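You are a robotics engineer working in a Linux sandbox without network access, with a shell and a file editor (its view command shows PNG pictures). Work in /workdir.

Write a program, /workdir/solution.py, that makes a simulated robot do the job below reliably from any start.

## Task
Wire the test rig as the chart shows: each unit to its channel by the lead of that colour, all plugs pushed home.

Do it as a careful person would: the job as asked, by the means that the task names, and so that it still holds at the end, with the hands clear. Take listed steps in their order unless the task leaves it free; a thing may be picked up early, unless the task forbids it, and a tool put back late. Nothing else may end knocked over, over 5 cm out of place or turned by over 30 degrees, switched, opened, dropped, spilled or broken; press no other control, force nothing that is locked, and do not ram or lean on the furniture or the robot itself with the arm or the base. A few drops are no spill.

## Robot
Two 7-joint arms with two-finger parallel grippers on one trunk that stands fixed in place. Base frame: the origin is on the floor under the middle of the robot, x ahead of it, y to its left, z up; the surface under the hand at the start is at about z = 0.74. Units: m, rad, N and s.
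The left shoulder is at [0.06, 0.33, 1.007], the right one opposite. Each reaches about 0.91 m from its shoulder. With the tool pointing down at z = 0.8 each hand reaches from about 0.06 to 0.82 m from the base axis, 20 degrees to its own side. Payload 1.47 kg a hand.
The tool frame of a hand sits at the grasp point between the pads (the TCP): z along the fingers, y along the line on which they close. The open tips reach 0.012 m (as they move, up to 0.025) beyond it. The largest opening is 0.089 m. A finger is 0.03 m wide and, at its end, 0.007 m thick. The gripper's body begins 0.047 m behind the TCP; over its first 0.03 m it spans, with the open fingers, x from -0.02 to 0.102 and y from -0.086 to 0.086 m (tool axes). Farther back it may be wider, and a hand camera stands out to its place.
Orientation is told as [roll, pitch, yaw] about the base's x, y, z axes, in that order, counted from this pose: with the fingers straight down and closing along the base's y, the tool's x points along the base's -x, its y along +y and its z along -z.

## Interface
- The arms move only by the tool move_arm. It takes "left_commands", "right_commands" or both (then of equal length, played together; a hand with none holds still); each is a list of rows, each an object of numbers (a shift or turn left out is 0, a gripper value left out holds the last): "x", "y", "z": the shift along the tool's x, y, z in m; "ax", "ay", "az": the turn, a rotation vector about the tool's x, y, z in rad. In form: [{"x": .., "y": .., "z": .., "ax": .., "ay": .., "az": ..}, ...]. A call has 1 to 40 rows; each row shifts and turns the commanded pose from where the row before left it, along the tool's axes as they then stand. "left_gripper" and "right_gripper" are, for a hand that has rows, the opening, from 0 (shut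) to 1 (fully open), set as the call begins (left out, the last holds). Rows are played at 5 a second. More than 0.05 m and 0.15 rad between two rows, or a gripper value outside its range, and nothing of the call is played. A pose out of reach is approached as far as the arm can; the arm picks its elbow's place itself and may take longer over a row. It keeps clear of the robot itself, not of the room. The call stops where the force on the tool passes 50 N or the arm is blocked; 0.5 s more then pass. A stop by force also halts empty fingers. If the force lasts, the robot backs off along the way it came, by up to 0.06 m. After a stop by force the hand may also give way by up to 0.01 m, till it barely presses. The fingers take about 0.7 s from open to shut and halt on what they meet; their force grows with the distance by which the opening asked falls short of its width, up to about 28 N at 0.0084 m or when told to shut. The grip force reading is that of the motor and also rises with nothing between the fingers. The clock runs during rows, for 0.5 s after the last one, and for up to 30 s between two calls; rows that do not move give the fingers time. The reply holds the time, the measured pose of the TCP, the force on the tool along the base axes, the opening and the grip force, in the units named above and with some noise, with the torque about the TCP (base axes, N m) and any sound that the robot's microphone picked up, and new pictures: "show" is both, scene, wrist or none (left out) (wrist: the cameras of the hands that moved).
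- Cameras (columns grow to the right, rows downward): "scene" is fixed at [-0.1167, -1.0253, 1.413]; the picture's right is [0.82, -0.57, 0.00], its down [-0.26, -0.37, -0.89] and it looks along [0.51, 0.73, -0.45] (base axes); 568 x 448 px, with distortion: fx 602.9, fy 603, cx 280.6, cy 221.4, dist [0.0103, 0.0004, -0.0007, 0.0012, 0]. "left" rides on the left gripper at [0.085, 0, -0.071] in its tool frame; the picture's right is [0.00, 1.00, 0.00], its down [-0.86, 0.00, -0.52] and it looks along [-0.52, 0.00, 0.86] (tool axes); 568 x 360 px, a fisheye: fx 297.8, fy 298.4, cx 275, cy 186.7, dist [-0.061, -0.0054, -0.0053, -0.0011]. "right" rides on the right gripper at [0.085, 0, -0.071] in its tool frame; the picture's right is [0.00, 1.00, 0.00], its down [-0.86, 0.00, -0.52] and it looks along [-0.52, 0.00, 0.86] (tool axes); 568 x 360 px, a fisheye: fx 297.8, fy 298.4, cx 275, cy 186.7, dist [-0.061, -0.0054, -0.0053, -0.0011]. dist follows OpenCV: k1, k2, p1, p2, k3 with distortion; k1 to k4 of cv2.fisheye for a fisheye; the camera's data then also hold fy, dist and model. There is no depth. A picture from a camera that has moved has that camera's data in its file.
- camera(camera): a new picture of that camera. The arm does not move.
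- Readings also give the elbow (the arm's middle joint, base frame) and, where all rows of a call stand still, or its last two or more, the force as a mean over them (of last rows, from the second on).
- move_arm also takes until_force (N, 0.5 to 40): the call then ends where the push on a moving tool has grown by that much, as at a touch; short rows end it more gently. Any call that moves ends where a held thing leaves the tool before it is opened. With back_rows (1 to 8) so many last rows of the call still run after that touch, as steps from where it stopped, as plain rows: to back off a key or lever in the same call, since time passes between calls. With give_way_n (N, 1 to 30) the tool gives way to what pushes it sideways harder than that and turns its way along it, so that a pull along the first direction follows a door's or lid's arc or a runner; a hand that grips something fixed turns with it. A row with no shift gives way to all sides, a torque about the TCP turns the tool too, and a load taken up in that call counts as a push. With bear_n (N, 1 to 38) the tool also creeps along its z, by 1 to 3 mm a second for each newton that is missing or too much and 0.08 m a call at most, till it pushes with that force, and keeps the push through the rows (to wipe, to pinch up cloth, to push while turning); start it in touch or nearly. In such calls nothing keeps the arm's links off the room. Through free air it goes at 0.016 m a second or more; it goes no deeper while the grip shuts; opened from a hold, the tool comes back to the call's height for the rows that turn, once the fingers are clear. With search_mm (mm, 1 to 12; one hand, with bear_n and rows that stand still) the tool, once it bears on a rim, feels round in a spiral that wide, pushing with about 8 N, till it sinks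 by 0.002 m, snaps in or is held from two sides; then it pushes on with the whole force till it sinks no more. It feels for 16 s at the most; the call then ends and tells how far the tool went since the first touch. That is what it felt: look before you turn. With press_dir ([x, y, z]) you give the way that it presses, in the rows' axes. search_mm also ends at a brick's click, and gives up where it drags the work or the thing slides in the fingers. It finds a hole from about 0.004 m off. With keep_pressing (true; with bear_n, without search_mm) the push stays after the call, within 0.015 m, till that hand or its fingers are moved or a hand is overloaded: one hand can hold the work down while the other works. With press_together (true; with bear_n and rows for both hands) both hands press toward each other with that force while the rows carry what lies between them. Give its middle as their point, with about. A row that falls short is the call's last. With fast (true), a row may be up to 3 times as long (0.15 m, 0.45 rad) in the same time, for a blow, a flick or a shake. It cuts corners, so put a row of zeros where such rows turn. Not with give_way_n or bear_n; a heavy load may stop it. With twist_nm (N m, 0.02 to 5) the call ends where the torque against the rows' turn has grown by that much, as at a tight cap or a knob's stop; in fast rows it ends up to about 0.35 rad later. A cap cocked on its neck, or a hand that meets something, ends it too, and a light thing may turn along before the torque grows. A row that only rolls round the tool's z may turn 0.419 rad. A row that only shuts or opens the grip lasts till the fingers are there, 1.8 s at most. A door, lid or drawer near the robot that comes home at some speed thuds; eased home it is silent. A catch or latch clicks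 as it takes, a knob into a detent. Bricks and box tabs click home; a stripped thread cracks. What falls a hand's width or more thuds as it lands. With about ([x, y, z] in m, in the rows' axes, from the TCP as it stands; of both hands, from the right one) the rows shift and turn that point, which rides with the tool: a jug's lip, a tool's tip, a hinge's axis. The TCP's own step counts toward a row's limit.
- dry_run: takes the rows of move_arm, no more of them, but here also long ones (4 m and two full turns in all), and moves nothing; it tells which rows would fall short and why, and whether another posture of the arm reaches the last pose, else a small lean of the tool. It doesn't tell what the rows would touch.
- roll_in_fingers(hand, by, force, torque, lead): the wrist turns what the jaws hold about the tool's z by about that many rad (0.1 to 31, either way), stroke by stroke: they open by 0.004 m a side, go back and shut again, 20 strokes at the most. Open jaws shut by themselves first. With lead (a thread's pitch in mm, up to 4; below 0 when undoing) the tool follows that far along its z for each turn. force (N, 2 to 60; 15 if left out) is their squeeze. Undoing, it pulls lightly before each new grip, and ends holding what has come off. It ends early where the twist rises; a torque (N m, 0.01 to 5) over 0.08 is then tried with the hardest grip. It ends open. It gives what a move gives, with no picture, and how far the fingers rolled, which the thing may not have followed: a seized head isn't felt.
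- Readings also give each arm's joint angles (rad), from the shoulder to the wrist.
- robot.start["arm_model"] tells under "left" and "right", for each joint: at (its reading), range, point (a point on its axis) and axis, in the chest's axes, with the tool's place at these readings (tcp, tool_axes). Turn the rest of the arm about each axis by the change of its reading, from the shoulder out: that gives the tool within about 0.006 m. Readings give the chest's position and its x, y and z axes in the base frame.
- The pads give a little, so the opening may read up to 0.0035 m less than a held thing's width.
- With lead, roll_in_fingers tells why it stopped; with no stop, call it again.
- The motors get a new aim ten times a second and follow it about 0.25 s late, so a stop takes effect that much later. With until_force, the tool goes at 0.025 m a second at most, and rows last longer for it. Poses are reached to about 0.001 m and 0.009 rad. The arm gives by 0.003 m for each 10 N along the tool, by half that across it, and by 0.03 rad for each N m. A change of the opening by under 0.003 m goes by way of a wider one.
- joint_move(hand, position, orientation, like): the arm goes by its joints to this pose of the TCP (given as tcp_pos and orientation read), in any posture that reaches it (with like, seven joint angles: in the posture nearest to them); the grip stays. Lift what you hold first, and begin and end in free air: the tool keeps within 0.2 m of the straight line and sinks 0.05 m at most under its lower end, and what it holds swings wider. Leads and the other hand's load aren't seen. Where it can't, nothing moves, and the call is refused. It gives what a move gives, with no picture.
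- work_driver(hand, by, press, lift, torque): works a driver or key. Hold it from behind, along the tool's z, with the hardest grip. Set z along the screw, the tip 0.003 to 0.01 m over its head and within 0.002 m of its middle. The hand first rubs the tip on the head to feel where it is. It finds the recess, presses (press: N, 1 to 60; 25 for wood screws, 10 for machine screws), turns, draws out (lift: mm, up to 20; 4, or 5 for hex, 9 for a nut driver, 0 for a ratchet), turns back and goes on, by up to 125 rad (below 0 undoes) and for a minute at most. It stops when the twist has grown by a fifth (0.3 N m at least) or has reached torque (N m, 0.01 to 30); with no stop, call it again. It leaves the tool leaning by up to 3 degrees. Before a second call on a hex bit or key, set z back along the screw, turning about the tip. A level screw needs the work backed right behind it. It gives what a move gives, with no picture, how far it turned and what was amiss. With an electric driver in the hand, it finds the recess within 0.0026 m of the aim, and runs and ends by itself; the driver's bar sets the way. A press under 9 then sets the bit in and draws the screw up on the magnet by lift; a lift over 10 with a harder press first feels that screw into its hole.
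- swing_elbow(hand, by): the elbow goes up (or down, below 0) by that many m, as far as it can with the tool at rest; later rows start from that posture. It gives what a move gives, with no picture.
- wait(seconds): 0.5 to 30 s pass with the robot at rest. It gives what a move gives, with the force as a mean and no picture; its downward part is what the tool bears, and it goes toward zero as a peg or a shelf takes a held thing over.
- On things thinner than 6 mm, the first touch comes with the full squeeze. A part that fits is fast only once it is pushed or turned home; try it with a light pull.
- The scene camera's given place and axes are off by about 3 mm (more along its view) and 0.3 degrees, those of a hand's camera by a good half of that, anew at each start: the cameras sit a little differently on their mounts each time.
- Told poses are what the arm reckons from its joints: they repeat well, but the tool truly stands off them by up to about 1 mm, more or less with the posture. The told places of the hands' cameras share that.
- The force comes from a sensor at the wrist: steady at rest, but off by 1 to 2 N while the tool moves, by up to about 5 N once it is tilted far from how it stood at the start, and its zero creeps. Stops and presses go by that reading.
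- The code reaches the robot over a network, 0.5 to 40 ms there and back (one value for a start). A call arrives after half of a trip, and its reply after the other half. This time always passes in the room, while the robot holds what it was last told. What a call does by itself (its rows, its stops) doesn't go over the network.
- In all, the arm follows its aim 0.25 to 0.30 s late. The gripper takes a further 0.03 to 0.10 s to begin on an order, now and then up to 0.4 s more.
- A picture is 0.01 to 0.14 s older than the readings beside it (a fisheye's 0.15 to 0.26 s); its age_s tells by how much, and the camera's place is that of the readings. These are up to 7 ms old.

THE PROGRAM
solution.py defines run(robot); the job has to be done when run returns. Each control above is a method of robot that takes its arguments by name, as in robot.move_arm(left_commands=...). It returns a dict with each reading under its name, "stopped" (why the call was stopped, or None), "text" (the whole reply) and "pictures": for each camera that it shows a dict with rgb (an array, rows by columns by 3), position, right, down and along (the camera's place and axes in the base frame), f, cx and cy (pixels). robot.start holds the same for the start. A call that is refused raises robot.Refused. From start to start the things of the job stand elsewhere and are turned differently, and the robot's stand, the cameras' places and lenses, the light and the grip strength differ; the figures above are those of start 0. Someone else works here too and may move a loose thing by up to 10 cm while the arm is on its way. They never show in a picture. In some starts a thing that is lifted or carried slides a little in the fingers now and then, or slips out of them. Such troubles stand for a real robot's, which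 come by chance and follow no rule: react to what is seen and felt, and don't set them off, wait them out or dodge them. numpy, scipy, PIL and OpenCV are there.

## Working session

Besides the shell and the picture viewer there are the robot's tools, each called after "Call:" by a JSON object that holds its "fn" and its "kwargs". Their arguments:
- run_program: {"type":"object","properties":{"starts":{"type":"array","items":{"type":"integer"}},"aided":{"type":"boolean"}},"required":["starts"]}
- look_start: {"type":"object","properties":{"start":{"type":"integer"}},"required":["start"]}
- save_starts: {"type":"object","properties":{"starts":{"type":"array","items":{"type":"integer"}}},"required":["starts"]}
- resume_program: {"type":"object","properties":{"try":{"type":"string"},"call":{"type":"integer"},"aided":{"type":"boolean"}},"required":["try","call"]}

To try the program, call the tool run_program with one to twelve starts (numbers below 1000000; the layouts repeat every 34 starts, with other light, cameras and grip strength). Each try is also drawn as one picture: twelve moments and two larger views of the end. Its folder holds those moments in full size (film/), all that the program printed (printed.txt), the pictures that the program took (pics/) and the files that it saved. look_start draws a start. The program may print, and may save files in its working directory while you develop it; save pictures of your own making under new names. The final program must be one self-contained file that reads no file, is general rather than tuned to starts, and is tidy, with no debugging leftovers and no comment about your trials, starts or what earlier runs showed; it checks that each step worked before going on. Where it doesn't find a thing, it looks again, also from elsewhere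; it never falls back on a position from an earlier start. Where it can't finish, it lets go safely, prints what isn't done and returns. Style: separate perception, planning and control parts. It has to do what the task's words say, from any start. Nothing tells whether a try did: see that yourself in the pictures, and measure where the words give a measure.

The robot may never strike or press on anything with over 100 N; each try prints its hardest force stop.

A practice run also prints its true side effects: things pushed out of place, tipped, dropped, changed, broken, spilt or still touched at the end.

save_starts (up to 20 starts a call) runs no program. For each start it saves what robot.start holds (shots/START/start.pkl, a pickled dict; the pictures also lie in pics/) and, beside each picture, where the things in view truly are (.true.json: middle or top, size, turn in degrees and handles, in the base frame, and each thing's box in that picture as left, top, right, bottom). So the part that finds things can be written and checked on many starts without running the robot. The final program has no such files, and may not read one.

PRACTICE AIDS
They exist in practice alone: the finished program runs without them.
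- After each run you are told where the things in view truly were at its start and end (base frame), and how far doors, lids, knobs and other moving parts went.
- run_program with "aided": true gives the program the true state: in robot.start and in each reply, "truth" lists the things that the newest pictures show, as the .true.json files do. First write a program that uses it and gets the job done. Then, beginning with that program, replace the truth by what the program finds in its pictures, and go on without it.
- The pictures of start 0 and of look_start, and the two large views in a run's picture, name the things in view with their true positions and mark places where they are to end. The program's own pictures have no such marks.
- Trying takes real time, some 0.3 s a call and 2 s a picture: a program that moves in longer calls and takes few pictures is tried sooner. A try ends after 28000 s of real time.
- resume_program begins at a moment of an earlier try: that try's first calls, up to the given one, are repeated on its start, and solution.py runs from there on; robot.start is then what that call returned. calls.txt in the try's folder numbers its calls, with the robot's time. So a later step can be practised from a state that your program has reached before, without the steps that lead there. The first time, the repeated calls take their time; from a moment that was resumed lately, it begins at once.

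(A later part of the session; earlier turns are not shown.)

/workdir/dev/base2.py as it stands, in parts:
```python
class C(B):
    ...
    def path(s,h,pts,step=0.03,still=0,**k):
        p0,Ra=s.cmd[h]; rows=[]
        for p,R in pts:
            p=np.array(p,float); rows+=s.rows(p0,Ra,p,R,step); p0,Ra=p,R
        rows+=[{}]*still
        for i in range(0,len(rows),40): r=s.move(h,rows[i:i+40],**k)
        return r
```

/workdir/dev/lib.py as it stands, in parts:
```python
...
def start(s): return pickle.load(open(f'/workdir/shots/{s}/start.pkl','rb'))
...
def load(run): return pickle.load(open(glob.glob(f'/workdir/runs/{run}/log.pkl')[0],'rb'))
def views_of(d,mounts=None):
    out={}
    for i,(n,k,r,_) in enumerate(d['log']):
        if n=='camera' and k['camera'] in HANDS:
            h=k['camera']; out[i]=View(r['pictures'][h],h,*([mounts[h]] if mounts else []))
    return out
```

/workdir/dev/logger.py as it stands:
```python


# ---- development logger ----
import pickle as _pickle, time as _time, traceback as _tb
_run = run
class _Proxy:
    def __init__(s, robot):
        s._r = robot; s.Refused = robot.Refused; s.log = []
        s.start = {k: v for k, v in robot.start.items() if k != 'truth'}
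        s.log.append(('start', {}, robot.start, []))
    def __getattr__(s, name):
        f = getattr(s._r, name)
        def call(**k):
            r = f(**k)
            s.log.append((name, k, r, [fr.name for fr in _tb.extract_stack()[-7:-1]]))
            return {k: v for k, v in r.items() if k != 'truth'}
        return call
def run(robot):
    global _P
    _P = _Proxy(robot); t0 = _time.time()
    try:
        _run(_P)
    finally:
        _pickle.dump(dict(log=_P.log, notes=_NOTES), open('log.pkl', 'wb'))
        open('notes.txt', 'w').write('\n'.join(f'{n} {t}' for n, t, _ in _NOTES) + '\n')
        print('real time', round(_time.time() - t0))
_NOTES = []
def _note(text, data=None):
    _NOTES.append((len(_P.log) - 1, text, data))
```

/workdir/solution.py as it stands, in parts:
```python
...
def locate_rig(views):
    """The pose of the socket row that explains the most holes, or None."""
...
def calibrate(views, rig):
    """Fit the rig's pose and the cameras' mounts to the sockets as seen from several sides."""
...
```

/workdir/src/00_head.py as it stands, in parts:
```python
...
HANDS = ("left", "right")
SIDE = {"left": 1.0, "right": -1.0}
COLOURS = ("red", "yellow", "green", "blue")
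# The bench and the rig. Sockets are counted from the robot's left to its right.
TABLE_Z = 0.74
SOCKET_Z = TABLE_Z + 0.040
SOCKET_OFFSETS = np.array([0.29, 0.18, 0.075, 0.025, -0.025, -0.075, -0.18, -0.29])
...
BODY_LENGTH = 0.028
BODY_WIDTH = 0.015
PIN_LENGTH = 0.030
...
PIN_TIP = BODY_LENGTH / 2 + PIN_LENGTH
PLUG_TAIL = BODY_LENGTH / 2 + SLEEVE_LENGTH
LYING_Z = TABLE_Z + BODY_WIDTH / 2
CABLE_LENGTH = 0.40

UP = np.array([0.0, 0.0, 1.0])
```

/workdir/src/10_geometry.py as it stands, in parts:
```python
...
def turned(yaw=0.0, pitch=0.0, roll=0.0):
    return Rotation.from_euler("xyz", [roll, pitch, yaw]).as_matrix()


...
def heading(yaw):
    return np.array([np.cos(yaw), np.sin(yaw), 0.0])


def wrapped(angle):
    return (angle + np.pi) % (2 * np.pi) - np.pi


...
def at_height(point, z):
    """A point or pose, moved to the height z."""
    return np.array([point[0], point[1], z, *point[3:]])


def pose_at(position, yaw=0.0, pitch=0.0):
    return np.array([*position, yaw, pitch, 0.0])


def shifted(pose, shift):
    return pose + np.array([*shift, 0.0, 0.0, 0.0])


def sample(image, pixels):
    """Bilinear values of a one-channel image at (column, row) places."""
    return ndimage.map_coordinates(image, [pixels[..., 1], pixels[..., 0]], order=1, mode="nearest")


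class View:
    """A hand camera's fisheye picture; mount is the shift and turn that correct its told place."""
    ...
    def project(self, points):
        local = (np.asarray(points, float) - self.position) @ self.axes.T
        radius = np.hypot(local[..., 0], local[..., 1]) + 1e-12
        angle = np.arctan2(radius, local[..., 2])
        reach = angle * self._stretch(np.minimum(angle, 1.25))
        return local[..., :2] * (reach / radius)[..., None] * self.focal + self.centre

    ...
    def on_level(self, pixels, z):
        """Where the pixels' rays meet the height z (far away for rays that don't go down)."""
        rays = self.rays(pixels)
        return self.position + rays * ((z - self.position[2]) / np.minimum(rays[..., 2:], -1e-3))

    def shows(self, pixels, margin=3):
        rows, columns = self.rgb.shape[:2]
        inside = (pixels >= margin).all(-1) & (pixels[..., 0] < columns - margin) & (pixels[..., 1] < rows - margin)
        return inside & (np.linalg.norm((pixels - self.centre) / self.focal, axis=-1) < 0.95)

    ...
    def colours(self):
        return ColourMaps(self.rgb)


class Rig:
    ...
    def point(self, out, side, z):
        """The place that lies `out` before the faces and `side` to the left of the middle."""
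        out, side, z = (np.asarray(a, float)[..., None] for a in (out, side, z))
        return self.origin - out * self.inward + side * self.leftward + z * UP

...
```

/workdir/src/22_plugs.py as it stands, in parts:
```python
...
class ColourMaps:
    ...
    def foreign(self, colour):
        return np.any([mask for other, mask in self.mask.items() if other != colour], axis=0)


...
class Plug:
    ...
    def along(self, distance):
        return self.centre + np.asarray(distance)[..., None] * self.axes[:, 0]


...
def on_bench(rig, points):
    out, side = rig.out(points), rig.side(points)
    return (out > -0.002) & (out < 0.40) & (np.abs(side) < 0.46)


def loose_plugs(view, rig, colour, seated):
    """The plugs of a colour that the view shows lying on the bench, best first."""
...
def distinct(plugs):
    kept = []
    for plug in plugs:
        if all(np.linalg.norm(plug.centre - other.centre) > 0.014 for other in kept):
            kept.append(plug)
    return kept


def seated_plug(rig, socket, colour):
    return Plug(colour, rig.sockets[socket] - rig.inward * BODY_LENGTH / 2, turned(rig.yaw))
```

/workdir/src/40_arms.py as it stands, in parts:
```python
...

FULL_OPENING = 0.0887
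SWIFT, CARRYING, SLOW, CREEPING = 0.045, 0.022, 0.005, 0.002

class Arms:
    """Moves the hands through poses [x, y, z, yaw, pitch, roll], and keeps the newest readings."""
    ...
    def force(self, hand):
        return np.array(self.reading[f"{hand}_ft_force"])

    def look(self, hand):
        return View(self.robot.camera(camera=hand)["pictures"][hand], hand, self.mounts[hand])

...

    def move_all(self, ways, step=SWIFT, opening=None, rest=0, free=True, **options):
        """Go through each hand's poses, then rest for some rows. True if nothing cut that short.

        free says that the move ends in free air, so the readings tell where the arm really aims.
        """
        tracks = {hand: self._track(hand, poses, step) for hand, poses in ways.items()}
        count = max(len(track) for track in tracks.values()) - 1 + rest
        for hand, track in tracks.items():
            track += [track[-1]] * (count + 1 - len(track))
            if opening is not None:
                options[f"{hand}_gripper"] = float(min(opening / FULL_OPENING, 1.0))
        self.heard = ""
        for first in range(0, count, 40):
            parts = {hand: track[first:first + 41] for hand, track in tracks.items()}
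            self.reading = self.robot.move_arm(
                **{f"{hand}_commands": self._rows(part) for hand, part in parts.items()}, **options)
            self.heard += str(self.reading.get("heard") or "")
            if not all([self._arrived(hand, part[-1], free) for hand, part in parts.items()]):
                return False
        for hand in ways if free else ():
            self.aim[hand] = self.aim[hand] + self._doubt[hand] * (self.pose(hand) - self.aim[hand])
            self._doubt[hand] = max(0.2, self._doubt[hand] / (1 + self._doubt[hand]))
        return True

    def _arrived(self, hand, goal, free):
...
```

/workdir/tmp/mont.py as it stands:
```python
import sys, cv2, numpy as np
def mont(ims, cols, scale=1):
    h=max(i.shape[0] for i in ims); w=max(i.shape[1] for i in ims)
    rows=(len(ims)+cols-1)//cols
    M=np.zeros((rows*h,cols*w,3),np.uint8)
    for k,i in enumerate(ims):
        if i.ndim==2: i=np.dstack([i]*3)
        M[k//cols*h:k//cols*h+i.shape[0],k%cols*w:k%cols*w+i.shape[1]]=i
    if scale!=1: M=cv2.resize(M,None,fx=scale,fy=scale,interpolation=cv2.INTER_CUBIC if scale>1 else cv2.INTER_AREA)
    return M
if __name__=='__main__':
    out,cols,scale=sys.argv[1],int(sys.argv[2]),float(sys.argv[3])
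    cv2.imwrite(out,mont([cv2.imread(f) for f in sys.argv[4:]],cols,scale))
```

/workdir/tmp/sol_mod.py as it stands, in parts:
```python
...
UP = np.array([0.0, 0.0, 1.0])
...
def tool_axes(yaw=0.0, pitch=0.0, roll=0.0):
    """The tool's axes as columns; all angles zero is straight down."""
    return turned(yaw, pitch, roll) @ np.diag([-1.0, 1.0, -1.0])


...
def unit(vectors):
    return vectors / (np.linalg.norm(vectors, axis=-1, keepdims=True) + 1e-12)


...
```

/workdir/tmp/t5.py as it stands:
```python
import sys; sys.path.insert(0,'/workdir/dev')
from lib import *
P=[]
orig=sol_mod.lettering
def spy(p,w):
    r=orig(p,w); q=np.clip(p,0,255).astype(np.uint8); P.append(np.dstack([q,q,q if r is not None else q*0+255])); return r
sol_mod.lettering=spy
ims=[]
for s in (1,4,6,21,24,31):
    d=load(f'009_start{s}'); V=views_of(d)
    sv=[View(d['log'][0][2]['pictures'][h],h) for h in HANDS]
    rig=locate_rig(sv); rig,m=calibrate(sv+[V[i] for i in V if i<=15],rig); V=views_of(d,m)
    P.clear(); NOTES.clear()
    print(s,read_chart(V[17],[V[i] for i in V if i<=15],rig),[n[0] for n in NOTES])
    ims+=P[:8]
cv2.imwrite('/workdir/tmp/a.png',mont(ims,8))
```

View /workdir/tmp/a.png

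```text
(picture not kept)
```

```bash
cd /workdir && sed -i 's/cell(1.01, 1.83, rank/cell(1.015, 1.76, rank/; s/rank - 0.47:rank + 0.29:0.012/rank - 0.45:rank + 0.27:0.012/' src/21_chart.py && python3 tmp/t5.py && cat > tmp/kin.py <<'E'
import sys; sys.path.insert(0,'/workdir/dev')
from lib import *
M=start(6)['arm_model']['left']
def fk(q):
    R=np.eye(3); t=np.zeros(3); pts=[]
    for a,p,q0,qq in zip(M['axis'],M['point'],M['at'],q):
        pts.append(R@p+t)
        r=Rotation.from_rotvec(np.array(a)*(qq-q0)).as_matrix()
        t=t+R@(np.array(p)-r@p); R=R@r
    return R@M['tcp']+t+[0,0,1.007], R@np.array(M['tool_axes']).T, np.array(pts)+[0,0,1.007]
def swivel(P):
    s,e,w=P[0],P[3],P[4]; u=unit(w-s); v=e-s; v-=u*(v@u); up=unit(UP-u*(UP@u)); return np.arctan2(v@np.cross(up,u),v@up)
def ik(pos,yaw,phi,pitch=0):
    a=-np.arctan2(pos[1]-.33,pos[0]-.06)
    def f(q):
        p,R,P=fk(q); return np.r_[(p-pos)*5,Rotation.from_matrix(R.T@tool_axes(yaw,pitch)).as_rotvec(),swivel(P)-phi]
    r=least_squares(f,[1.05+a,-.7,-.75,2.,-.46,1.3,-2.68+a+yaw]); return r.x,r.cost
if __name__=='__main__':
    np.set_printoptions(precision=2)
    for d in (.22,.26,.3,.4,.5,.6,.66,.69):
        print(d,[ (phi,round(float(-3.054-ik([.06+d,.33,.767],0,phi)[0][6]),2)) for phi in (0.3,.6,.9,1.2)], ik([.06+d,.33,.767],0,.6)[0])
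    for x in (.41,.51):
      for y in (-.09,.11):
        print(x,y,round(-np.arctan2(y-.33,x-.06),2),ik([x,y,1.05],0,.6,.25))
    print(ik([.30,.47,1.05],.8,.6))
E
python3 tmp/kin.py
```

```text
1 {'red': (3, 6), 'yellow': (4, 7), 'green': (0, 2), 'blue': (1, 5)} ['paired [0.98 0.98 0.99 0.97] margin 0.76', 'paired [0.95 0.96 0.98 0.98] margin 1.55']
4 {'red': (3, 6), 'yellow': (4, 7), 'green': (0, 2), 'blue': (1, 5)} ['paired [0.99 0.96 0.96 0.98] margin 0.73', 'paired [0.94 0.97 0.97 0.98] margin 1.59']
6 {'red': (3, 6), 'yellow': (4, 7), 'green': (0, 2), 'blue': (1, 5)} ['paired [0.98 0.95 0.98 0.98] margin 0.82', 'paired [0.97 0.98 0.98 0.99] margin 1.64']
21 {'red': (3, 6), 'yellow': (4, 7), 'green': (0, 2), 'blue': (1, 5)} ['paired [0.97 0.99 0.99 0.99] margin 0.78', 'paired [0.96 0.95 0.98 0.99] margin 1.56']
24 {'red': (3, 6), 'yellow': (4, 7), 'green': (0, 2), 'blue': (1, 5)} ['paired [0.98 0.98 0.99 0.99] margin 0.77', 'paired [0.96 0.98 0.98 0.98] margin 1.58']
31 {'red': (3, 6), 'yellow': (4, 7), 'green': (0, 2), 'blue': (1, 5)} ['paired [0.97 0.98 0.98 0.99] margin 0.83', 'paired [0.95 0.98 0.96 0.98] margin 1.56']
0.22 [(0.3, -0.34), (0.6, -0.59), (0.9, -0.72), (1.2, -0.78)] [ 0.82 -0.66 -1.17  3.04 -1.06  0.7  -2.46]
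0.26 [(0.3, -0.39), (0.6, -0.64), (0.9, -0.77), (1.2, -0.83)] [ 1.1  -0.61 -1.37  2.9  -1.07  0.7  -2.41]
0.3 [(0.3, -0.4), (0.6, -0.66), (0.9, -0.78), (1.2, -0.84)] [ 1.34 -0.6  -1.54  2.77 -1.06  0.71 -2.4 ]
0.4 [(0.3, -0.35), (0.6, -0.6), (0.9, -0.73), (1.2, -0.8)] [ 1.82 -0.63 -1.88  2.43 -0.97  0.75 -2.45]
0.5 [(0.3, -0.26), (0.6, -0.49), (0.9, -0.63), (1.2, -0.7)] [ 2.2  -0.73 -2.14  2.06 -0.86  0.84 -2.56]
0.6 [(0.3, -0.16), (0.6, -0.35), (0.9, -0.48), (1.2, -0.55)] [ 2.51 -0.89 -2.33  1.62 -0.76  0.97 -2.7 ]
0.66 [(0.3, -0.1), (0.6, -0.25), (0.9, -0.35), (1.2, -0.42)] [ 2.69 -1.04 -2.43  1.27 -0.69  1.08 -2.8 ]
0.69 [(0.3, -0.06), (0.6, -0.18), (0.9, -0.27), (1.2, -0.33)] [ 2.8  -1.14 -2.47  1.03 -0.66  1.17 -2.87]
0.41 -0.09 0.88 (array([ 3.26, -0.61, -2.1 ,  1.24, -0.29,  1.68, -2.05]), np.float64(7.509012864821433e-31))
0.41 0.11 0.56 (array([ 2.13, -0.48, -1.35,  1.81, -0.28,  1.62, -2.28]), np.float64(2.344020822164599e-30))
0.51 -0.09 0.75 (array([ 3.77, -0.93, -2.93,  0.4 ,  0.  ,  1.98, -2.36]), np.float64(0.0003684385012379588))
0.51 0.11 0.45 (array([ 2.69, -0.54, -1.94,  1.4 , -0.34,  1.72, -2.41]), np.float64(3.538428873168913e-24))
(array([ 0.18, -0.82, -0.47,  2.38, -0.34,  1.52, -2.48]), np.float64(1.0711704097353873e-20))
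```

```bash
cd /workdir && sed -i 's/^CABLE_LENGTH = 0.40/CABLE_LENGTH = 0.38\nCABLE_Z = TABLE_Z + 0.002/' src/00_head.py && sed -i 's/^TABLE_Z = 0.74/TABLE_Z = 0.74\nBENCH_DEPTH = 0.31/' src/00_head.py && cat > src/24_bench.py <<'E'
class Bench:
    """What some views show of the leads: the loose plugs, and where each colour lies."""

    def __init__(self, views, rig, seated):
        self.views = views
        self.plugs, self._places = {}, {}
        for colour in COLOURS:
            sockets = [socket for socket in seated if seated[socket] == colour]
            found = [plug for view in views for plug in loose_plugs(view, rig, colour, sockets)]
            self.plugs[colour] = distinct(sorted(found, key=lambda plug: -plug.quality))[:2 - len(sockets)]
            places = np.concatenate([view.on_level(np.argwhere(view.colours.mask[colour])[:, ::-1], CABLE_Z)
                                     for view in views])
            self._places[colour] = cKDTree(places[on_bench(rig, places)])

    def distance(self, points, colours=COLOURS):
        """How far the points lie from the nearest lead of those colours, up to 0.1 m."""
        flat = points * [1, 1, 0] + CABLE_Z * UP
        return np.min([np.minimum(self._places[colour].query(flat)[0], 0.1) for colour in colours], axis=0)

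    def lies_on(self, plug, start, end, height):
        """Whether another lead lies across that stretch of the plug's axis."""
        points = plug.along(np.arange(start, end, 0.001)) + height * UP
        view = min(self.views, key=lambda view: np.linalg.norm(view.position - plug.centre))
        return sample(view.colours.foreign(plug.colour).astype(np.float32), view.project(points)).sum() > 1.5

    def side_room(self, plug):
        """How far from the plug's axis the next plug lies, where the fingers would come down."""
        parts = [(other.along(x), BODY_WIDTH / 2 if abs(x) < BODY_LENGTH / 2 else 0.003)
                 for plugs in self.plugs.values() for other in plugs if other is not plug
                 for x in np.arange(-PLUG_TAIL, PIN_TIP, 0.003)]
        offsets = [((point - plug.along(-GRIP_BACK)) @ plug.axes, radius) for point, radius in parts]
        return min([0.1] + [abs(y) - radius for (x, y, _), radius in offsets if abs(x) < FINGER_WIDTH / 2 + radius / 2])

    def cable_of(self, plug, stride=0.008):
        """Points along the plug's cable, from its sleeve on, as far as it can be followed."""
        view = self.views[0]
        points = [view.on_level(view.project(plug.along(-PLUG_TAIL)), CABLE_Z)]
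        yaw, bends = plug.yaw + np.pi, np.linspace(-0.7, 0.7, 29)
        while len(points) * stride < CABLE_LENGTH:
            ways = np.array([heading(yaw + bend) for bend in bends])
            misses = self.distance(points[-1] + stride * np.array([1.0, 1.5, 2.0])[:, None, None] * ways, [plug.colour])
            best = np.argmin(misses.mean(axis=0) + 0.002 * bends ** 2)
            if misses[:, best].min() > 0.006:
                break
            yaw += bends[best]
            points.append(points[-1] + stride * ways[best])
        return np.array(points)


E
python3 - <<'E'
p='/workdir/src/00_head.py'
s=open(p).read()
s=s.replace('''UP = np.array''','''# The gripper. At GRIP_Z the nearly shut fingers end just above the bench.
FULL_OPENING = 0.0887
FINGER_WIDTH = 0.030
GRIP_Z = TABLE_Z + 0.027
GRIP_BACK = 0.007

UP = np.array''')
open(p,'w').write(s)
p='/workdir/src/40_arms.py'
s=open(p).read()
s=s.replace("FULL_OPENING = 0.0887\n","")
s=s.replace('''    def move_all(self''','''    def unwind(self, hand, pose):
        """Go by the joints to a pose in free air, into a posture far from their ends."""
        inward = -SIDE[hand] * from_shoulder(hand, pose)[1]
        posture = [0.2 + inward, -0.2, -0.2, 1.9, 0.0, 1.5, inward + SIDE[hand] * pose[3] - 3.05]
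        try:
            self.reading = self.robot.joint_move(hand=hand, position=pose[:3].tolist(),
                                                 orientation=pose[:2:-1].tolist(), like=list(map(float, posture)))
        except self.robot.Refused as refusal:
            _note(f'refused {refusal}')
            return self.move(hand, pose)
        return self._arrived(hand, pose, True)

    def move_all(self''')
open(p,'w').write(s)
p='/workdir/src/10_geometry.py'
s=open(p).read()
s=s.replace('''def sample(image''','''def others(colour):
    return [other for other in COLOURS if other != colour]


def sample(image''')
open(p,'w').write(s)
p='/workdir/src/22_plugs.py'
s=open(p).read()
s=s.replace("np.any([mask for other, mask in self.mask.items() if other != colour], axis=0)","np.any([self.mask[other] for other in others(colour)], axis=0)")
s=s.replace("(np.abs(side) < 0.46)","(np.abs(side) < 0.45)")
open(p,'w').write(s)
E
cat > src/30_plan.py <<'E'
# ======================================================================
# Planning
# ======================================================================

SHOULDER = (0.06, 0.33)
CARRY_Z = TABLE_Z + 0.105
LANE_OUT = 0.17
YAW_SLACK = 0.35
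HAND_OUTLINE = np.array([(0.02, 0.06, 0), (0.02, -0.06, 0), (-0.105, 0.04, 0), (-0.105, -0.04, 0)])
PLUG_AND_FINGERS = np.array([(x, 0, 0) for x in (-0.03, 0.0, 0.02, 0.035)]
                            + [(x, y, 0) for x in (-0.018, 0.004) for y in (-0.014, 0.014)])


@dataclass
class Move:
    """Take a plug (or, with none given, a cable) at `grip`, and bring it into a socket or to `goal`."""
    hand: str
    colour: str
    grip: np.ndarray
    plug: Plug = None
    socket: int = None
    goal: np.ndarray = None


def from_shoulder(hand, position):
    """The level distance and the bearing of a position from the hand's shoulder."""
    x, y = position[0] - SHOULDER[0], position[1] - SIDE[hand] * SHOULDER[1]
    return np.hypot(x, y), np.arctan2(y, x)


def stance(rig, hand, position, yaw, slack=0.0):
    """The pose there, within `slack` of that yaw, that the arm reaches clear of the rig; or None."""
    distance, bearing = from_shoulder(hand, position)
    if not 0.22 < distance < 0.69:
        return None
    inward = min(0.55, 1.5 * (0.80 - distance))
    for miss in sorted(np.arange(-slack, slack + 0.01, 0.05), key=abs):
        turn = (SIDE[hand] * (yaw + miss - bearing) + inward) % (2 * np.pi)
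        if turn < 4.6 and rig.out(position + HAND_OUTLINE @ turned(yaw + miss).T).min() > 0.002:
            return pose_at(position, bearing + SIDE[hand] * (turn - inward))
    return None


def grip_on(rig, hand, plug, slack=YAW_SLACK):
    return stance(rig, hand, at_height(plug.along(-GRIP_BACK), GRIP_Z), plug.yaw, slack)


def is_free(bench, plug):
    """Whether the fingers can close on the plug and on nothing else."""
    return not bench.lies_on(plug, -0.024, 0.011, BODY_WIDTH / 2) and bench.side_room(plug) > 0.020


def carrying_way(rig, start, end):
    """Up, across and down; a long way swings out, so that the cable is drawn past the plugs in the sockets."""
    start_above, end_above = at_height(start, CARRY_Z), at_height(shifted(end, -0.015 * rig.inward), CARRY_Z)
    between = []
    if abs(rig.side(end[:3]) - rig.side(start[:3])) > 0.15:
        between = [start_above + share * (end_above - start_above) for share in (0.3, 0.85)]
        between = [shifted(pose, rig.inward * min(rig.out(pose[:3]) - LANE_OUT, 0)) for pose in between]
    return [start_above, *between, end_above, end]


class Planner:
    """Chooses the next move from what the bench shows."""

    def __init__(self, rig, wiring, seated, bench, awkward):
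        self.rig, self.wiring, self.seated, self.bench, self.awkward = rig, wiring, seated, bench, awkward

    def next_move(self):
        """Lead by lead: a begun one first, else one that goes far and doesn't fence another in."""
        unfinished = [colour for colour in self.wiring if self.open_sockets(colour)]
        for colour in sorted(unfinished, key=lambda c: (len(self.open_sockets(c)), 2 * self.fenced_in(c) - self.travel(c))):
            for plug, socket in self.errands(colour):
                move = self.move_for(plug, socket)
                if move:
                    return move
            move = self.draw_out(colour)
            if move:
                return move
        return None

    def open_sockets(self, colour):
        return [socket for socket in self.wiring[colour] if socket not in self.seated]

    def errands(self, colour):
        """Loose plugs with their sockets, paired and ordered so that neither has to pass the other."""
        plugs = sorted(self.bench.plugs[colour], key=lambda plug: -self.rig.side(plug.centre))
        sockets = self.open_sockets(colour)
        if len(plugs) < 2:
            return [(plug, min(sockets, key=lambda socket: abs(self.way(plug, socket)))) for plug in plugs]
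        left, right = zip(plugs, sockets)
        gaps = self.way(plugs[1], sockets[0]), -self.way(plugs[0], sockets[1])
        return [left, right] if (gaps[0] < gaps[1]) == (min(gaps) > 0.04) else [right, left]

    def way(self, plug, socket):
        return SOCKET_OFFSETS[socket] - self.rig.side(plug.centre)

    def travel(self, colour):
        return sum(abs(self.way(plug, socket)) for plug, socket in self.errands(colour))

    def fenced_in(self, colour):
        """How far other plugs would have to be drawn out from under this lead once it is wired."""
        left, right = SOCKET_OFFSETS[list(self.wiring[colour])]
        return sum(abs(SOCKET_OFFSETS[socket] - np.clip(SOCKET_OFFSETS[socket], right, left))
                   for other in others(colour) for plug, socket in self.errands(other)
                   if right - 0.01 < self.rig.side(plug.centre) < left + 0.01)

    def move_for(self, plug, socket):
        before_socket = self.rig.sockets[socket] - 0.02 * self.rig.inward
        takers = [hand for hand in HANDS if stance(self.rig, hand, before_socket, self.rig.yaw) is not None]
        grips = {hand: grip_on(self.rig, hand, plug) for hand in HANDS}
        grips = {hand: grip for hand, grip in grips.items() if grip is not None}
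        if not grips or not is_free(self.bench, plug) or self.is_awkward(plug.centre):
            return self.tug(plug.colour, self.bench.cable_of(plug))
        hand = min(grips, key=lambda h: (h not in takers, abs(wrapped(grips[h][3] - plug.yaw))
                                         + max(from_shoulder(h, p)[0] for p in (plug.centre, before_socket))))
        if hand in takers:
            return Move(hand, plug.colour, grips[hand], plug, socket)
        goal = self.free_spot(plug.colour, [hand] + takers, self.rig.point(LANE_OUT, SOCKET_OFFSETS[socket], GRIP_Z))
        return None if goal is None or not takers else Move(hand, plug.colour, grips[hand], plug, goal=goal)

    def is_awkward(self, place):
        return any(np.linalg.norm((place - other)[:2]) < 0.01 for other in self.awkward)

    def tethered(self, colour, point, length):
        """Whether so much cable would be too short between the point and the lead's plug in its socket."""
        return any(np.linalg.norm(point - (self.rig.sockets[socket] - 0.07 * self.rig.inward)) > length - 0.06
                   for socket in self.wiring[colour] if socket in self.seated)

    def clearance(self, plug, colours):
        return min(self.bench.distance(plug.centre + PLUG_AND_FINGERS @ plug.axes.T, colours).min(), 0.025)

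    def free_spot(self, colour, hands, near):
        """The first hand's pose for laying a plug down in the clear, where each of the hands can take it."""
        spots = [Plug(colour, self.rig.point(out, side, LYING_Z), turned(self.rig.yaw))
                 for out in np.arange(0.09, 0.245, 0.01) for side in np.arange(-0.34, 0.345, 0.01)]
        spots.sort(key=lambda spot: 0.03 * np.linalg.norm(spot.centre - near) - self.clearance(spot, COLOURS))
        for spot in spots:
            poses = [grip_on(self.rig, hand, spot, 0.0) for hand in hands]
            if all(pose is not None for pose in poses) and not self.tethered(colour, spot.along(-0.05), CABLE_LENGTH):
                return poses[0]
        return None

    def draw_out(self, colour):
        """Where a plug isn't to be seen, follow the cable from its mate and tug at the far end."""
        mates = self.bench.plugs[colour] + [seated_plug(self.rig, socket, colour)
                                            for socket in self.wiring[colour] if socket in self.seated]
        return self.tug(colour, self.bench.cable_of(mates[0])[::-1]) if len(mates) == 1 else None

    def tug(self, colour, cable):
        """Drag the plug at the cable's start into the clear, by a free stretch of that cable."""
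        lengths = np.cumsum(np.linalg.norm(np.diff(cable, axis=0, prepend=cable[:1]), axis=1))
        room = np.minimum(self.bench.distance(cable, others(colour)), 0.025)
        usable = [k for k in range(2, len(cable) - 1) if lengths[k] < 0.16 and room[k] > 0.012
                  and self.rig.out(cable[k]) < BENCH_DEPTH - 0.01 and not self.is_awkward(cable[k])]
        for k in sorted(usable, key=lambda k: 0.1 * lengths[k] - room[k]):
            toward = cable[k - 1] - cable[k + 1]
            yaw = np.arctan2(toward[1], toward[0])
            for hand, flip in itertools.product(sorted(HANDS, key=lambda h: from_shoulder(h, cable[k])[0]), (0, np.pi)):
                grip = stance(self.rig, hand, at_height(cable[k], GRIP_Z), yaw + flip, YAW_SLACK)
                goal = None if grip is None else self.tug_goal(colour, hand, grip, cable[0], lengths[k], yaw)
                if goal is not None:
                    return Move(hand, colour, grip, goal=goal)
        return None

    def tug_goal(self, colour, hand, grip, tail, length, yaw):
        """The pose to which the hand drags the cable, `length` behind the plug's tail; or None."""
        options = []
        for turn, drag in itertools.product(np.arange(-2.4, 2.5, 0.3), (0.05, 0.08, 0.11, 0.14)):
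            plug = Plug(colour, tail + (PLUG_TAIL - drag) * heading(yaw + turn), turned(yaw + turn))
            place = at_height(plug.along(-PLUG_TAIL - length), GRIP_Z)
            goal = stance(self.rig, hand, place, grip[3] + turn, 1.0)
            if (goal is not None and abs(goal[3] - grip[3] - turn) < 1.1
                    and all(0.06 < self.rig.out(p) < most and abs(self.rig.side(p)) < 0.40
                            for p, most in ((plug.centre, 0.25), (place, BENCH_DEPTH + 0.02)))
                    and not self.tethered(colour, place, CABLE_LENGTH - length)
                    and any(grip_on(self.rig, h, plug, 0.0) is not None for h in HANDS)):
                options.append((0.004 * abs(turn) + 0.05 * drag - self.clearance(plug, others(colour)), goal))
        return min(options, key=lambda option: option[0])[1] if options else None


E
cat > src/45_hands.py <<'E'
# ======================================================================
# Control: taking, laying down and plugging in
# ======================================================================

HOVER_Z = TABLE_Z + 0.105
CLEAR_Z = TABLE_Z + 0.21
LOOKING, TAKING, LETTING_GO = 0.05, 0.033, 0.028


@dataclass
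class Hold:
    """A plug in the fingers: its pin's tip in the axes of the hand's yaw, and the picture of the fresh grip."""
    colour: str
    tip: np.ndarray
    view: View


class Hand:
    """What one hand can do at the rig."""

    def __init__(self, arms, name, rig):
        self.arms, self.name, self.rig = arms, name, rig

    @property
    def aim(self):
        return self.arms.aim[self.name]

    @property
    def opening(self):
        return self.arms.opening(self.name)

    def move(self, *poses, **options):
        return self.arms.move(self.name, *poses, **options)

    def feel(self, pose, force, step=SLOW):
        """Go toward a pose. False where the hand met something on the way."""
        return self.move(pose, step=step, until_force=force, free=False)

    def look_from(self, *poses, **options):
        self.move(*poses, rest=2, **options)
        return self.arms.look(self.name)

    def hover(self, pose):
        far = np.linalg.norm(pose[:2] - self.aim[:2]) > 0.15
        heights = (CLEAR_Z, HOVER_Z) if far else (HOVER_Z,)
        return self.look_from(*(at_height(pose, z) for z in heights), opening=LOOKING)

    def let_go(self):
        self.arms.grip(self.name, max(LETTING_GO, self.opening))
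        self.move(pose_at(at_height(self.aim[:3], max(self.aim[2], HOVER_Z)), self.aim[3]), step=CARRYING)

    def close_at(self, grip, opening):
        """Come down over a thing and shut the fingers. False where they met something too high up."""
        self.move(at_height(grip, HOVER_Z - 0.01), at_height(grip, GRIP_Z + 0.025), step=0.012, opening=opening)
        if not self.feel(grip, 4) and self.aim[2] > grip[2] + 0.006:
            return False
        self.arms.grip(self.name, 0.0)
        return True

    def take(self, plug, grip, bench):
        """Take the plug by its body. Gives the hold, or None with the hand empty and clear."""
        opening = float(np.clip(2 * (bench.side_room(plug) - 0.011), 0.021, TAKING))
        fingers = np.array([(x, y, 0) for x in (-0.02, -0.012, -0.004, 0.005) for y in (-0.02, -0.012, 0.012, 0.02)])
        if bench.distance(plug.centre + fingers @ plug.axes.T, others(plug.colour)).min() < 0.006:
            grip = shifted(grip, 0.0035 * UP)
        closed = self.close_at(grip, opening)
        _note(f'closed {closed} opening {self.opening} z {self.arms.pose(self.name)[2]} asked {grip[2]:.4f} pre {opening:.3f}')
        if not closed or abs(self.opening - BODY_WIDTH) > 0.002:
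            self.let_go()
            return None
        pose = self.arms.pose(self.name)
        ahead = (plug.centre - pose[:3]) @ heading(pose[3]) + PIN_TIP
        hold = Hold(plug.colour, np.array([ahead, 0.0, LYING_Z - pose[2]]), self.arms.look(self.name))
        if bench.lies_on(plug, 0.011, PIN_TIP + 0.004, 0.004):
            _note('slide back')
            self.move(shifted(self.aim, 0.002 * UP - 0.04 * heading(pose[3])), step=0.01)
        return hold

    def carry(self, goal):
        return self.move(*carrying_way(self.rig, self.aim, goal), step=CARRYING, rest=1) and self.opening > 0.01

    def lay_down(self, goal):
        if self.carry(shifted(goal, 0.015 * UP)) or self.opening > 0.002:
            self.feel(at_height(self.aim, GRIP_Z), 4)
        self.let_go()

    def tug(self, grip, goal):
        """Drag a lead along the bench by its cable. False if the fingers didn't get it."""
        caught = self.close_at(shifted(grip, -0.0005 * UP), 0.02) and 0.0008 < self.opening < 0.009
        _note(f'tug caught {caught} {self.opening}')
        if caught:
            self.move(shifted(self.aim, 0.016 * UP), shifted(goal, 0.016 * UP), step=0.012)
            self.feel(at_height(self.aim, GRIP_Z + 0.004), 4)
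        self.let_go()
        return caught

    def facing(self, socket, hold, depth):
        """The pose at which the pin's tip is that deep in the socket."""
        tip = self.rig.sockets[socket] + depth * self.rig.inward
        return pose_at(tip - turned(self.rig.yaw) @ hold.tip, self.rig.yaw)

    def depth(self, hold):
        return hold.tip[0] - self.rig.out(self.arms.pose(self.name)[:3])

    def plug_in(self, socket, hold):
        """From just before the socket: find the hole and push the plug home."""
        self.move(self.facing(socket, hold, -0.005), step=SLOW)
        if not self.feel(self.facing(socket, hold, 0.008), 6, CREEPING):
            _note(f'touch at depth {self.depth(hold):.4f} force {self.arms.force(self.name)}')
            self.move(rest=2, bear_n=12, press_dir=[-1, 0, 0], search_mm=6, free=False)
            _note(f'searched depth {self.depth(hold):.4f} {self.arms.reading["stopped"]} {self.arms.heard}')
            if "snap" in self.arms.heard:
                return True
        return self.depth(hold) > 0.005 and self.push_home(hold)

    def push_home(self, hold):
        self.feel(shifted(self.aim, (PIN_LENGTH + 0.012 - self.depth(hold)) * self.rig.inward), 22, CREEPING)
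        _note(f'pushed depth {self.depth(hold):.4f} heard {self.arms.heard} force {self.arms.force(self.name)}')
        return "snap" in self.arms.heard

    def draw_back(self, hold):
        self.move(shifted(self.aim, -(self.depth(hold) + 0.015) * self.rig.inward), step=SLOW)


E
cat > src/50_job.py <<'E'
# ======================================================================
# The job
# ======================================================================

SURVEY = ((0.08, 0.20, 0.89, -0.3, -0.3), (0.06, 0.235, 0.87, 0.0, -0.5),
          (0.055, 0.18, 0.82, 0.0, 0.0), (0.07, 0.17, 0.86, 0.6, -0.2))
CHART_VIEWS = ((0.07, 0.0, 1.02, -0.8), (0.05, 0.07, 1.04, -0.75), (0.05, -0.07, 1.04, -0.75), (0.02, 0.0, 1.0, -0.85))
MOST_MOVES = 30


class Unfinished(Exception):
    """The job can't go on."""


class Job:
    def __init__(self, robot):
        self.arms = Arms(robot)
        self.views = [View(robot.start["pictures"][hand], hand) for hand in HANDS]
        self.rig = self.wiring = self.hand = None
        self.seated, self.awkward = {}, []

    def do(self):
        self.survey()
        self.read_chart()
        for _ in range(MOST_MOVES):
            if len(self.seated) == len(SOCKET_OFFSETS):
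                return
            planner = Planner(self.rig, self.wiring, self.seated, self.look_over(), self.awkward)
            move = planner.next_move()
            if move is None:
                raise Unfinished("no loose plug can be found and reached")
            _note(f'MOVE {move.hand} {move.colour} grip {move.grip.round(3)} socket {move.socket} goal {None if move.goal is None else move.goal.round(3)} {"" if move.plug else "TUG"}')
            self.use(move.hand)
            if move.plug is None:
                self.tug(move)
            else:
                self.bring(move, planner)
        raise Unfinished("too many tries")

    def survey(self):
        self.rig = locate_rig(self.views)
        if self.rig is None:
            raise Unfinished("the rig isn't to be seen")
        for out, side, z, yaw, pitch in SURVEY:
            self.arms.move_all({hand: [pose_at(self.rig.point(out, SIDE[hand] * side, z),
                                               self.rig.yaw + SIDE[hand] * yaw, pitch)] for hand in HANDS}, rest=2)
            self.views += [self.arms.look(hand) for hand in HANDS]
        self.rig, self.arms.mounts = calibrate(self.views, self.rig)
        _note('rig', (self.rig.origin, self.rig.yaw, self.arms.mounts))
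        self.views = [View(view.picture, view.hand, self.arms.mounts[view.hand]) for view in self.views]
        self.arms.move_all({hand: [at_height(self.arms.aim[hand], CLEAR_Z)] for hand in HANDS})
        nearer, farther = sorted(HANDS, key=lambda hand: from_shoulder(hand, self.rig.origin)[0])
        self.withdraw(farther)
        self.hand = Hand(self.arms, nearer, self.rig)

    def viewpoint(self, out, side, z, pitch):
        return pose_at(self.rig.point(out, side, z), self.rig.yaw, pitch)

    def read_chart(self):
        self.views.append(self.hand.look_from(self.viewpoint(0.09, 0.0, 0.92, -0.5)))
        for place in CHART_VIEWS:
            self.views.append(self.hand.look_from(self.viewpoint(*place)))
            self.wiring = read_chart(self.views[-1], self.views, self.rig)
            if self.wiring:
                return
        raise Unfinished("the chart can't be read")

    def rise(self, hand):
        aim = self.arms.aim[hand]
        if aim[2] < CLEAR_Z - 0.01:
            self.arms.move(hand, at_height(aim, CLEAR_Z))

    def withdraw(self, hand):
        self.rise(hand)
        self.arms.unwind(hand, pose_at((0.30, SIDE[hand] * 0.47, 1.05), SIDE[hand] * 0.85))

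    def use(self, hand):
        if hand != self.hand.name:
            self.withdraw(self.hand.name)
            self.hand = Hand(self.arms, hand, self.rig)

    def look_over(self):
        name = self.hand.name
        self.rise(name)
        side = next(side for side in SIDE[name] * np.arange(0.0, 0.5, 0.02)
                    if from_shoulder(name, self.rig.point(0.12, side, 0))[0] < 0.57)
        self.arms.unwind(name, self.viewpoint(0.12, side, 1.05, 0.2))
        bench = Bench([self.hand.look_from(opening=FULL_OPENING)], self.rig, self.seated)
        _note('bench ' + str({c: [(round(float(self.rig.out(p.centre)), 3), round(float(self.rig.side(p.centre)), 3), round(float(p.yaw), 2)) for p in ps] for c, ps in bench.plugs.items() if ps}), dict(self.seated))
        return bench

    def close_look(self, move):
        """Hover over the plug till it lies right under the hand. Gives plug, grip and bench, or None."""
        plug, grip = move.plug, move.grip
        for _ in range(3):
            bench = Bench([self.hand.hover(grip)], self.rig, self.seated)
            near = [seen for seen in bench.plugs[plug.colour] if np.linalg.norm(seen.centre - plug.centre) < 0.03]
            if not near:
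                _note('not under the hand')
                return None
            plug, before = min(near, key=lambda seen: np.linalg.norm(seen.centre - plug.centre)), grip
            grip = grip_on(self.rig, move.hand, plug)
            _note(f'hover q {plug.quality:.2f} room {bench.side_room(plug):.3f} free {is_free(bench, plug)}', (plug.colour, plug.centre, plug.axes))
            if grip is None or not is_free(bench, plug):
                return None
            if np.linalg.norm(grip[:3] - before[:3]) < 0.012 and abs(grip[3] - before[3]) < 0.4:
                return plug, grip, bench
        return None

    def bring(self, move, planner):
        sight = self.close_look(move)
        hold = sight and self.hand.take(*sight)
        if not hold:
            self.awkward.append(move.plug.centre)
        elif move.socket is None:
            self.hand.lay_down(move.goal)
        else:
            if self.hand.carry(self.hand.facing(move.socket, hold, -0.012)):
                self.arms.look(move.hand)
                _note('before', (move.colour, move.socket, hold.tip))
                if self.hand.plug_in(move.socket, hold):
                    self.seated[move.socket] = move.colour
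                    self.hand.let_go()
                    return
                self.hand.draw_back(hold)
            _note(f'FAILED opening {self.hand.opening} {self.arms.reading["stopped"]}')
            spot = planner.free_spot(move.colour, [move.hand], self.hand.aim[:3])
            if self.hand.opening > 0.002 and spot is not None:
                self.hand.lay_down(spot)
            else:
                self.hand.let_go()

    def tug(self, move):
        self.hand.hover(move.grip)
        if not self.hand.tug(move.grip, move.goal):
            self.awkward.append(move.grip[:3])


def run(robot):
    job = Job(robot)
    try:
        job.do()
    except Unfinished as reason:
        print("Not done:", reason)
    job.look_over()
    for hand in HANDS:
        job.withdraw(hand)
    print('seated', len(job.seated), 't', job.arms.reading['t'])
E
cat > dev/build.sh <<'E'
cd /workdir && cat src/*.py dev/logger.py > solution.py && python3 -c "import ast;ast.parse(open('solution.py').read())" && wc -l solution.py
E
sh dev/build.sh
cat > tmp/t6.py <<'E'
import sys,time; sys.path.insert(0,'/workdir/dev')
from lib import *
W={'red': (3, 6), 'yellow': (4, 7), 'green': (0, 2), 'blue': (1, 5)}
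ims=[]
for s in (1,4,6,21,24,31):
    d=load(f'009_start{s}'); V=views_of(d)
    sv=[View(d['log'][0][2]['pictures'][h],h) for h in HANDS]
    rig=locate_rig(sv); rig,m=calibrate(sv+[V[i] for i in V if i<=15],rig); V=views_of(d,m)
    t=time.time(); b=Bench([V[19]],rig,{}); t1=time.time(); P=Planner(rig,W,{},b,[]); mv=P.next_move(); t2=time.time()
    print(s,[len(v) for v in b.plugs.values()],mv.hand,mv.colour,mv.grip,mv.socket,mv.goal,round(t1-t,2),round(t2-t1,2))
    im=cv2.resize(V[19].rgb[...,::-1],None,fx=1.5,fy=1.5)
    for c in COLOURS:
        for p in b.plugs[c][:1]:
            for q in V[19].project(b.cable_of(p)): cv2.circle(im,tuple((q*1.5).round().astype(int).tolist()),1,(255,255,255),-1)
            g=P.tug(c,b.cable_of(p))
            if g: cv2.arrowedLine(im,*[tuple((V[19].project(at_height(x[:3],CABLE_Z))*1.5).round().astype(int).tolist()) for x in (g.grip,g.goal)],(255,0,255))
    ims.append(im[:380])
cv2.imwrite('/workdir/tmp/a.png',mont(ims,2))
E
python3 tmp/t6.py
```

```text
1185 solution.pyTraceback (most recent call last):
  File "/workdir/tmp/t6.py", line 10, in <module>
    print(s,[len(v) for v in b.plugs.values()],mv.hand,mv.colour,mv.grip,mv.socket,mv.goal,round(t1-t,2),round(t2-t1,2))
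                                               ^^^^^^^
AttributeError: 'NoneType' object has no attribute 'hand'
```

View /workdir/tmp/a.png

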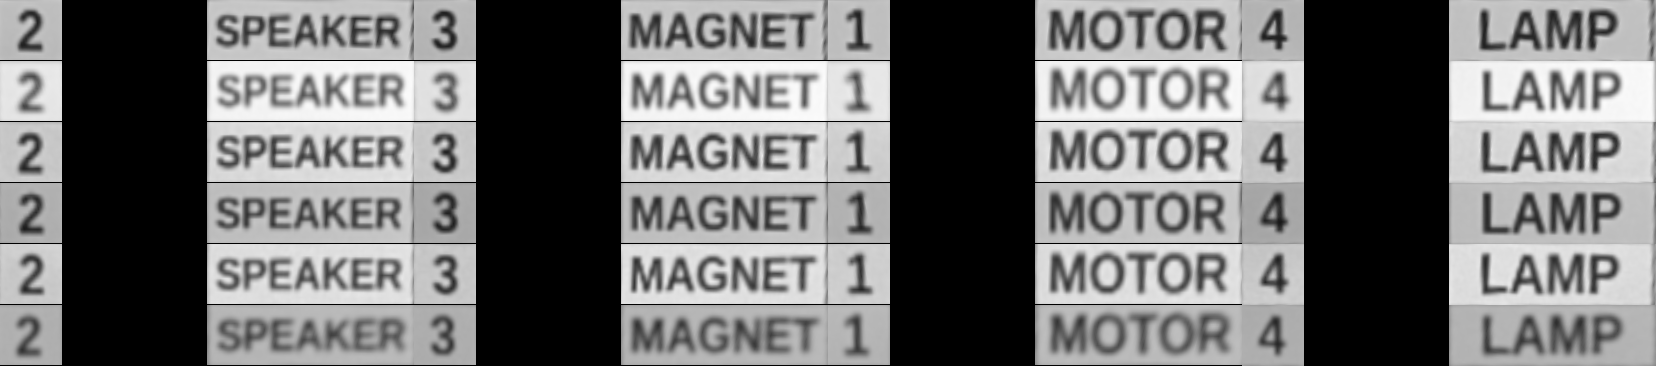

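```bash
cd /workdir && wc -l src/* && python3 - <<'E'
import sys,time; sys.path.insert(0,'/workdir/dev')
from lib import *
W={'red': (3, 6), 'yellow': (4, 7), 'green': (0, 2), 'blue': (1, 5)}
d=load(f'009_start1'); V=views_of(d)
sv=[View(d['log'][0][2]['pictures'][h],h) for h in HANDS]
rig=locate_rig(sv); rig,m=calibrate(sv+[V[i] for i in V if i<=15],rig); V=views_of(d,m)
b=Bench([V[19]],rig,{})
P=Planner(rig,W,{},b,[])
for c in COLOURS:
    for p in b.plugs[c]: print(c,p.centre,p.yaw,p.quality,is_free(b,p),b.side_room(p),grip_on(rig,'left',p),len(b.cable_of(p)))
E
```

```text
   48 src/00_head.py
  130 src/10_geometry.py
   87 src/20_rig.py
  101 src/21_chart.py
  184 src/22_plugs.py
   49 src/24_bench.py
  181 src/30_plan.py
  104 src/40_arms.py
  124 src/45_hands.py
  148 src/50_job.py
 1156 total
red [0.4787 0.3087 0.7475] -0.39308398201929734 1.0 True 0.07253442784324232 [ 0.4723  0.3114  0.767  -0.3931  0.      0.    ] 48
red [0.448  0.2348 0.7475] -0.388591908766025 1.0 True 0.07253314622420809 [ 0.4415  0.2374  0.767  -0.3886  0.      0.    ] 48
yellow [ 0.4469 -0.025   0.7475] 0.055123075605084705 0.9487179487179487 True 0.07237445579395316 [ 0.4399 -0.0254  0.767   0.0551  0.      0.    ] 48
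yellow [ 0.4516 -0.105   0.7475] 0.03808071262516308 0.9113924050632911 True 0.052971454699765885 [ 0.4446 -0.1052  0.767   0.0381  0.      0.    ] 48
green [ 0.4562 -0.2452  0.7475] 0.05850396893835276 1.0 True 0.07180356822179243 None 48
green [ 0.4479 -0.1661  0.7475] 0.0716786414210958 1.0 True 0.053138438023379544 [ 0.4409 -0.1666  0.767   0.0717  0.      0.    ] 48
blue [0.4592 0.1399 0.7475] -0.22999802783066486 1.0 True 0.07250111994553154 [ 0.4524  0.1415  0.767  -0.23    0.      0.    ] 48
blue [0.4403 0.062  0.7475] -0.24247969568513994 1.0 True 0.07250408387240379 [ 0.4335  0.0637  0.767  -0.2425  0.      0.    ] 48
```

```bash
cd /workdir && sed -i 's/before_socket = self.rig.sockets\[socket\] - 0.02 \* /before_socket = self.rig.sockets[socket] - 0.023 * /' src/30_plan.py && sh dev/build.sh && python3 tmp/t6.py
```

```text
1185 solution.py
1 [2, 2, 2, 2] left red [ 0.4415  0.2374  0.767  -0.3886  0.      0.    ] 6 None 0.41 0.0
4 [2, 2, 2, 2] left red [0.4328 0.2265 0.767  0.2839 0.     0.    ] 6 None 0.34 0.0
6 [2, 2, 2, 2] right red [0.3887 0.1915 0.767  0.0689 0.     0.    ] 6 None 0.34 0.0
21 [2, 2, 2, 2] left red [0.4153 0.2713 0.767  0.4899 0.     0.    ] 6 None 0.32 0.0
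24 [2, 2, 2, 2] left red [0.3606 0.2782 0.767  0.7204 0.     0.    ] 6 None 0.33 0.0
31 [2, 2, 2, 2] right red [0.4243 0.1579 0.767  0.3056 0.     0.    ] 6 None 0.32 0.0
```

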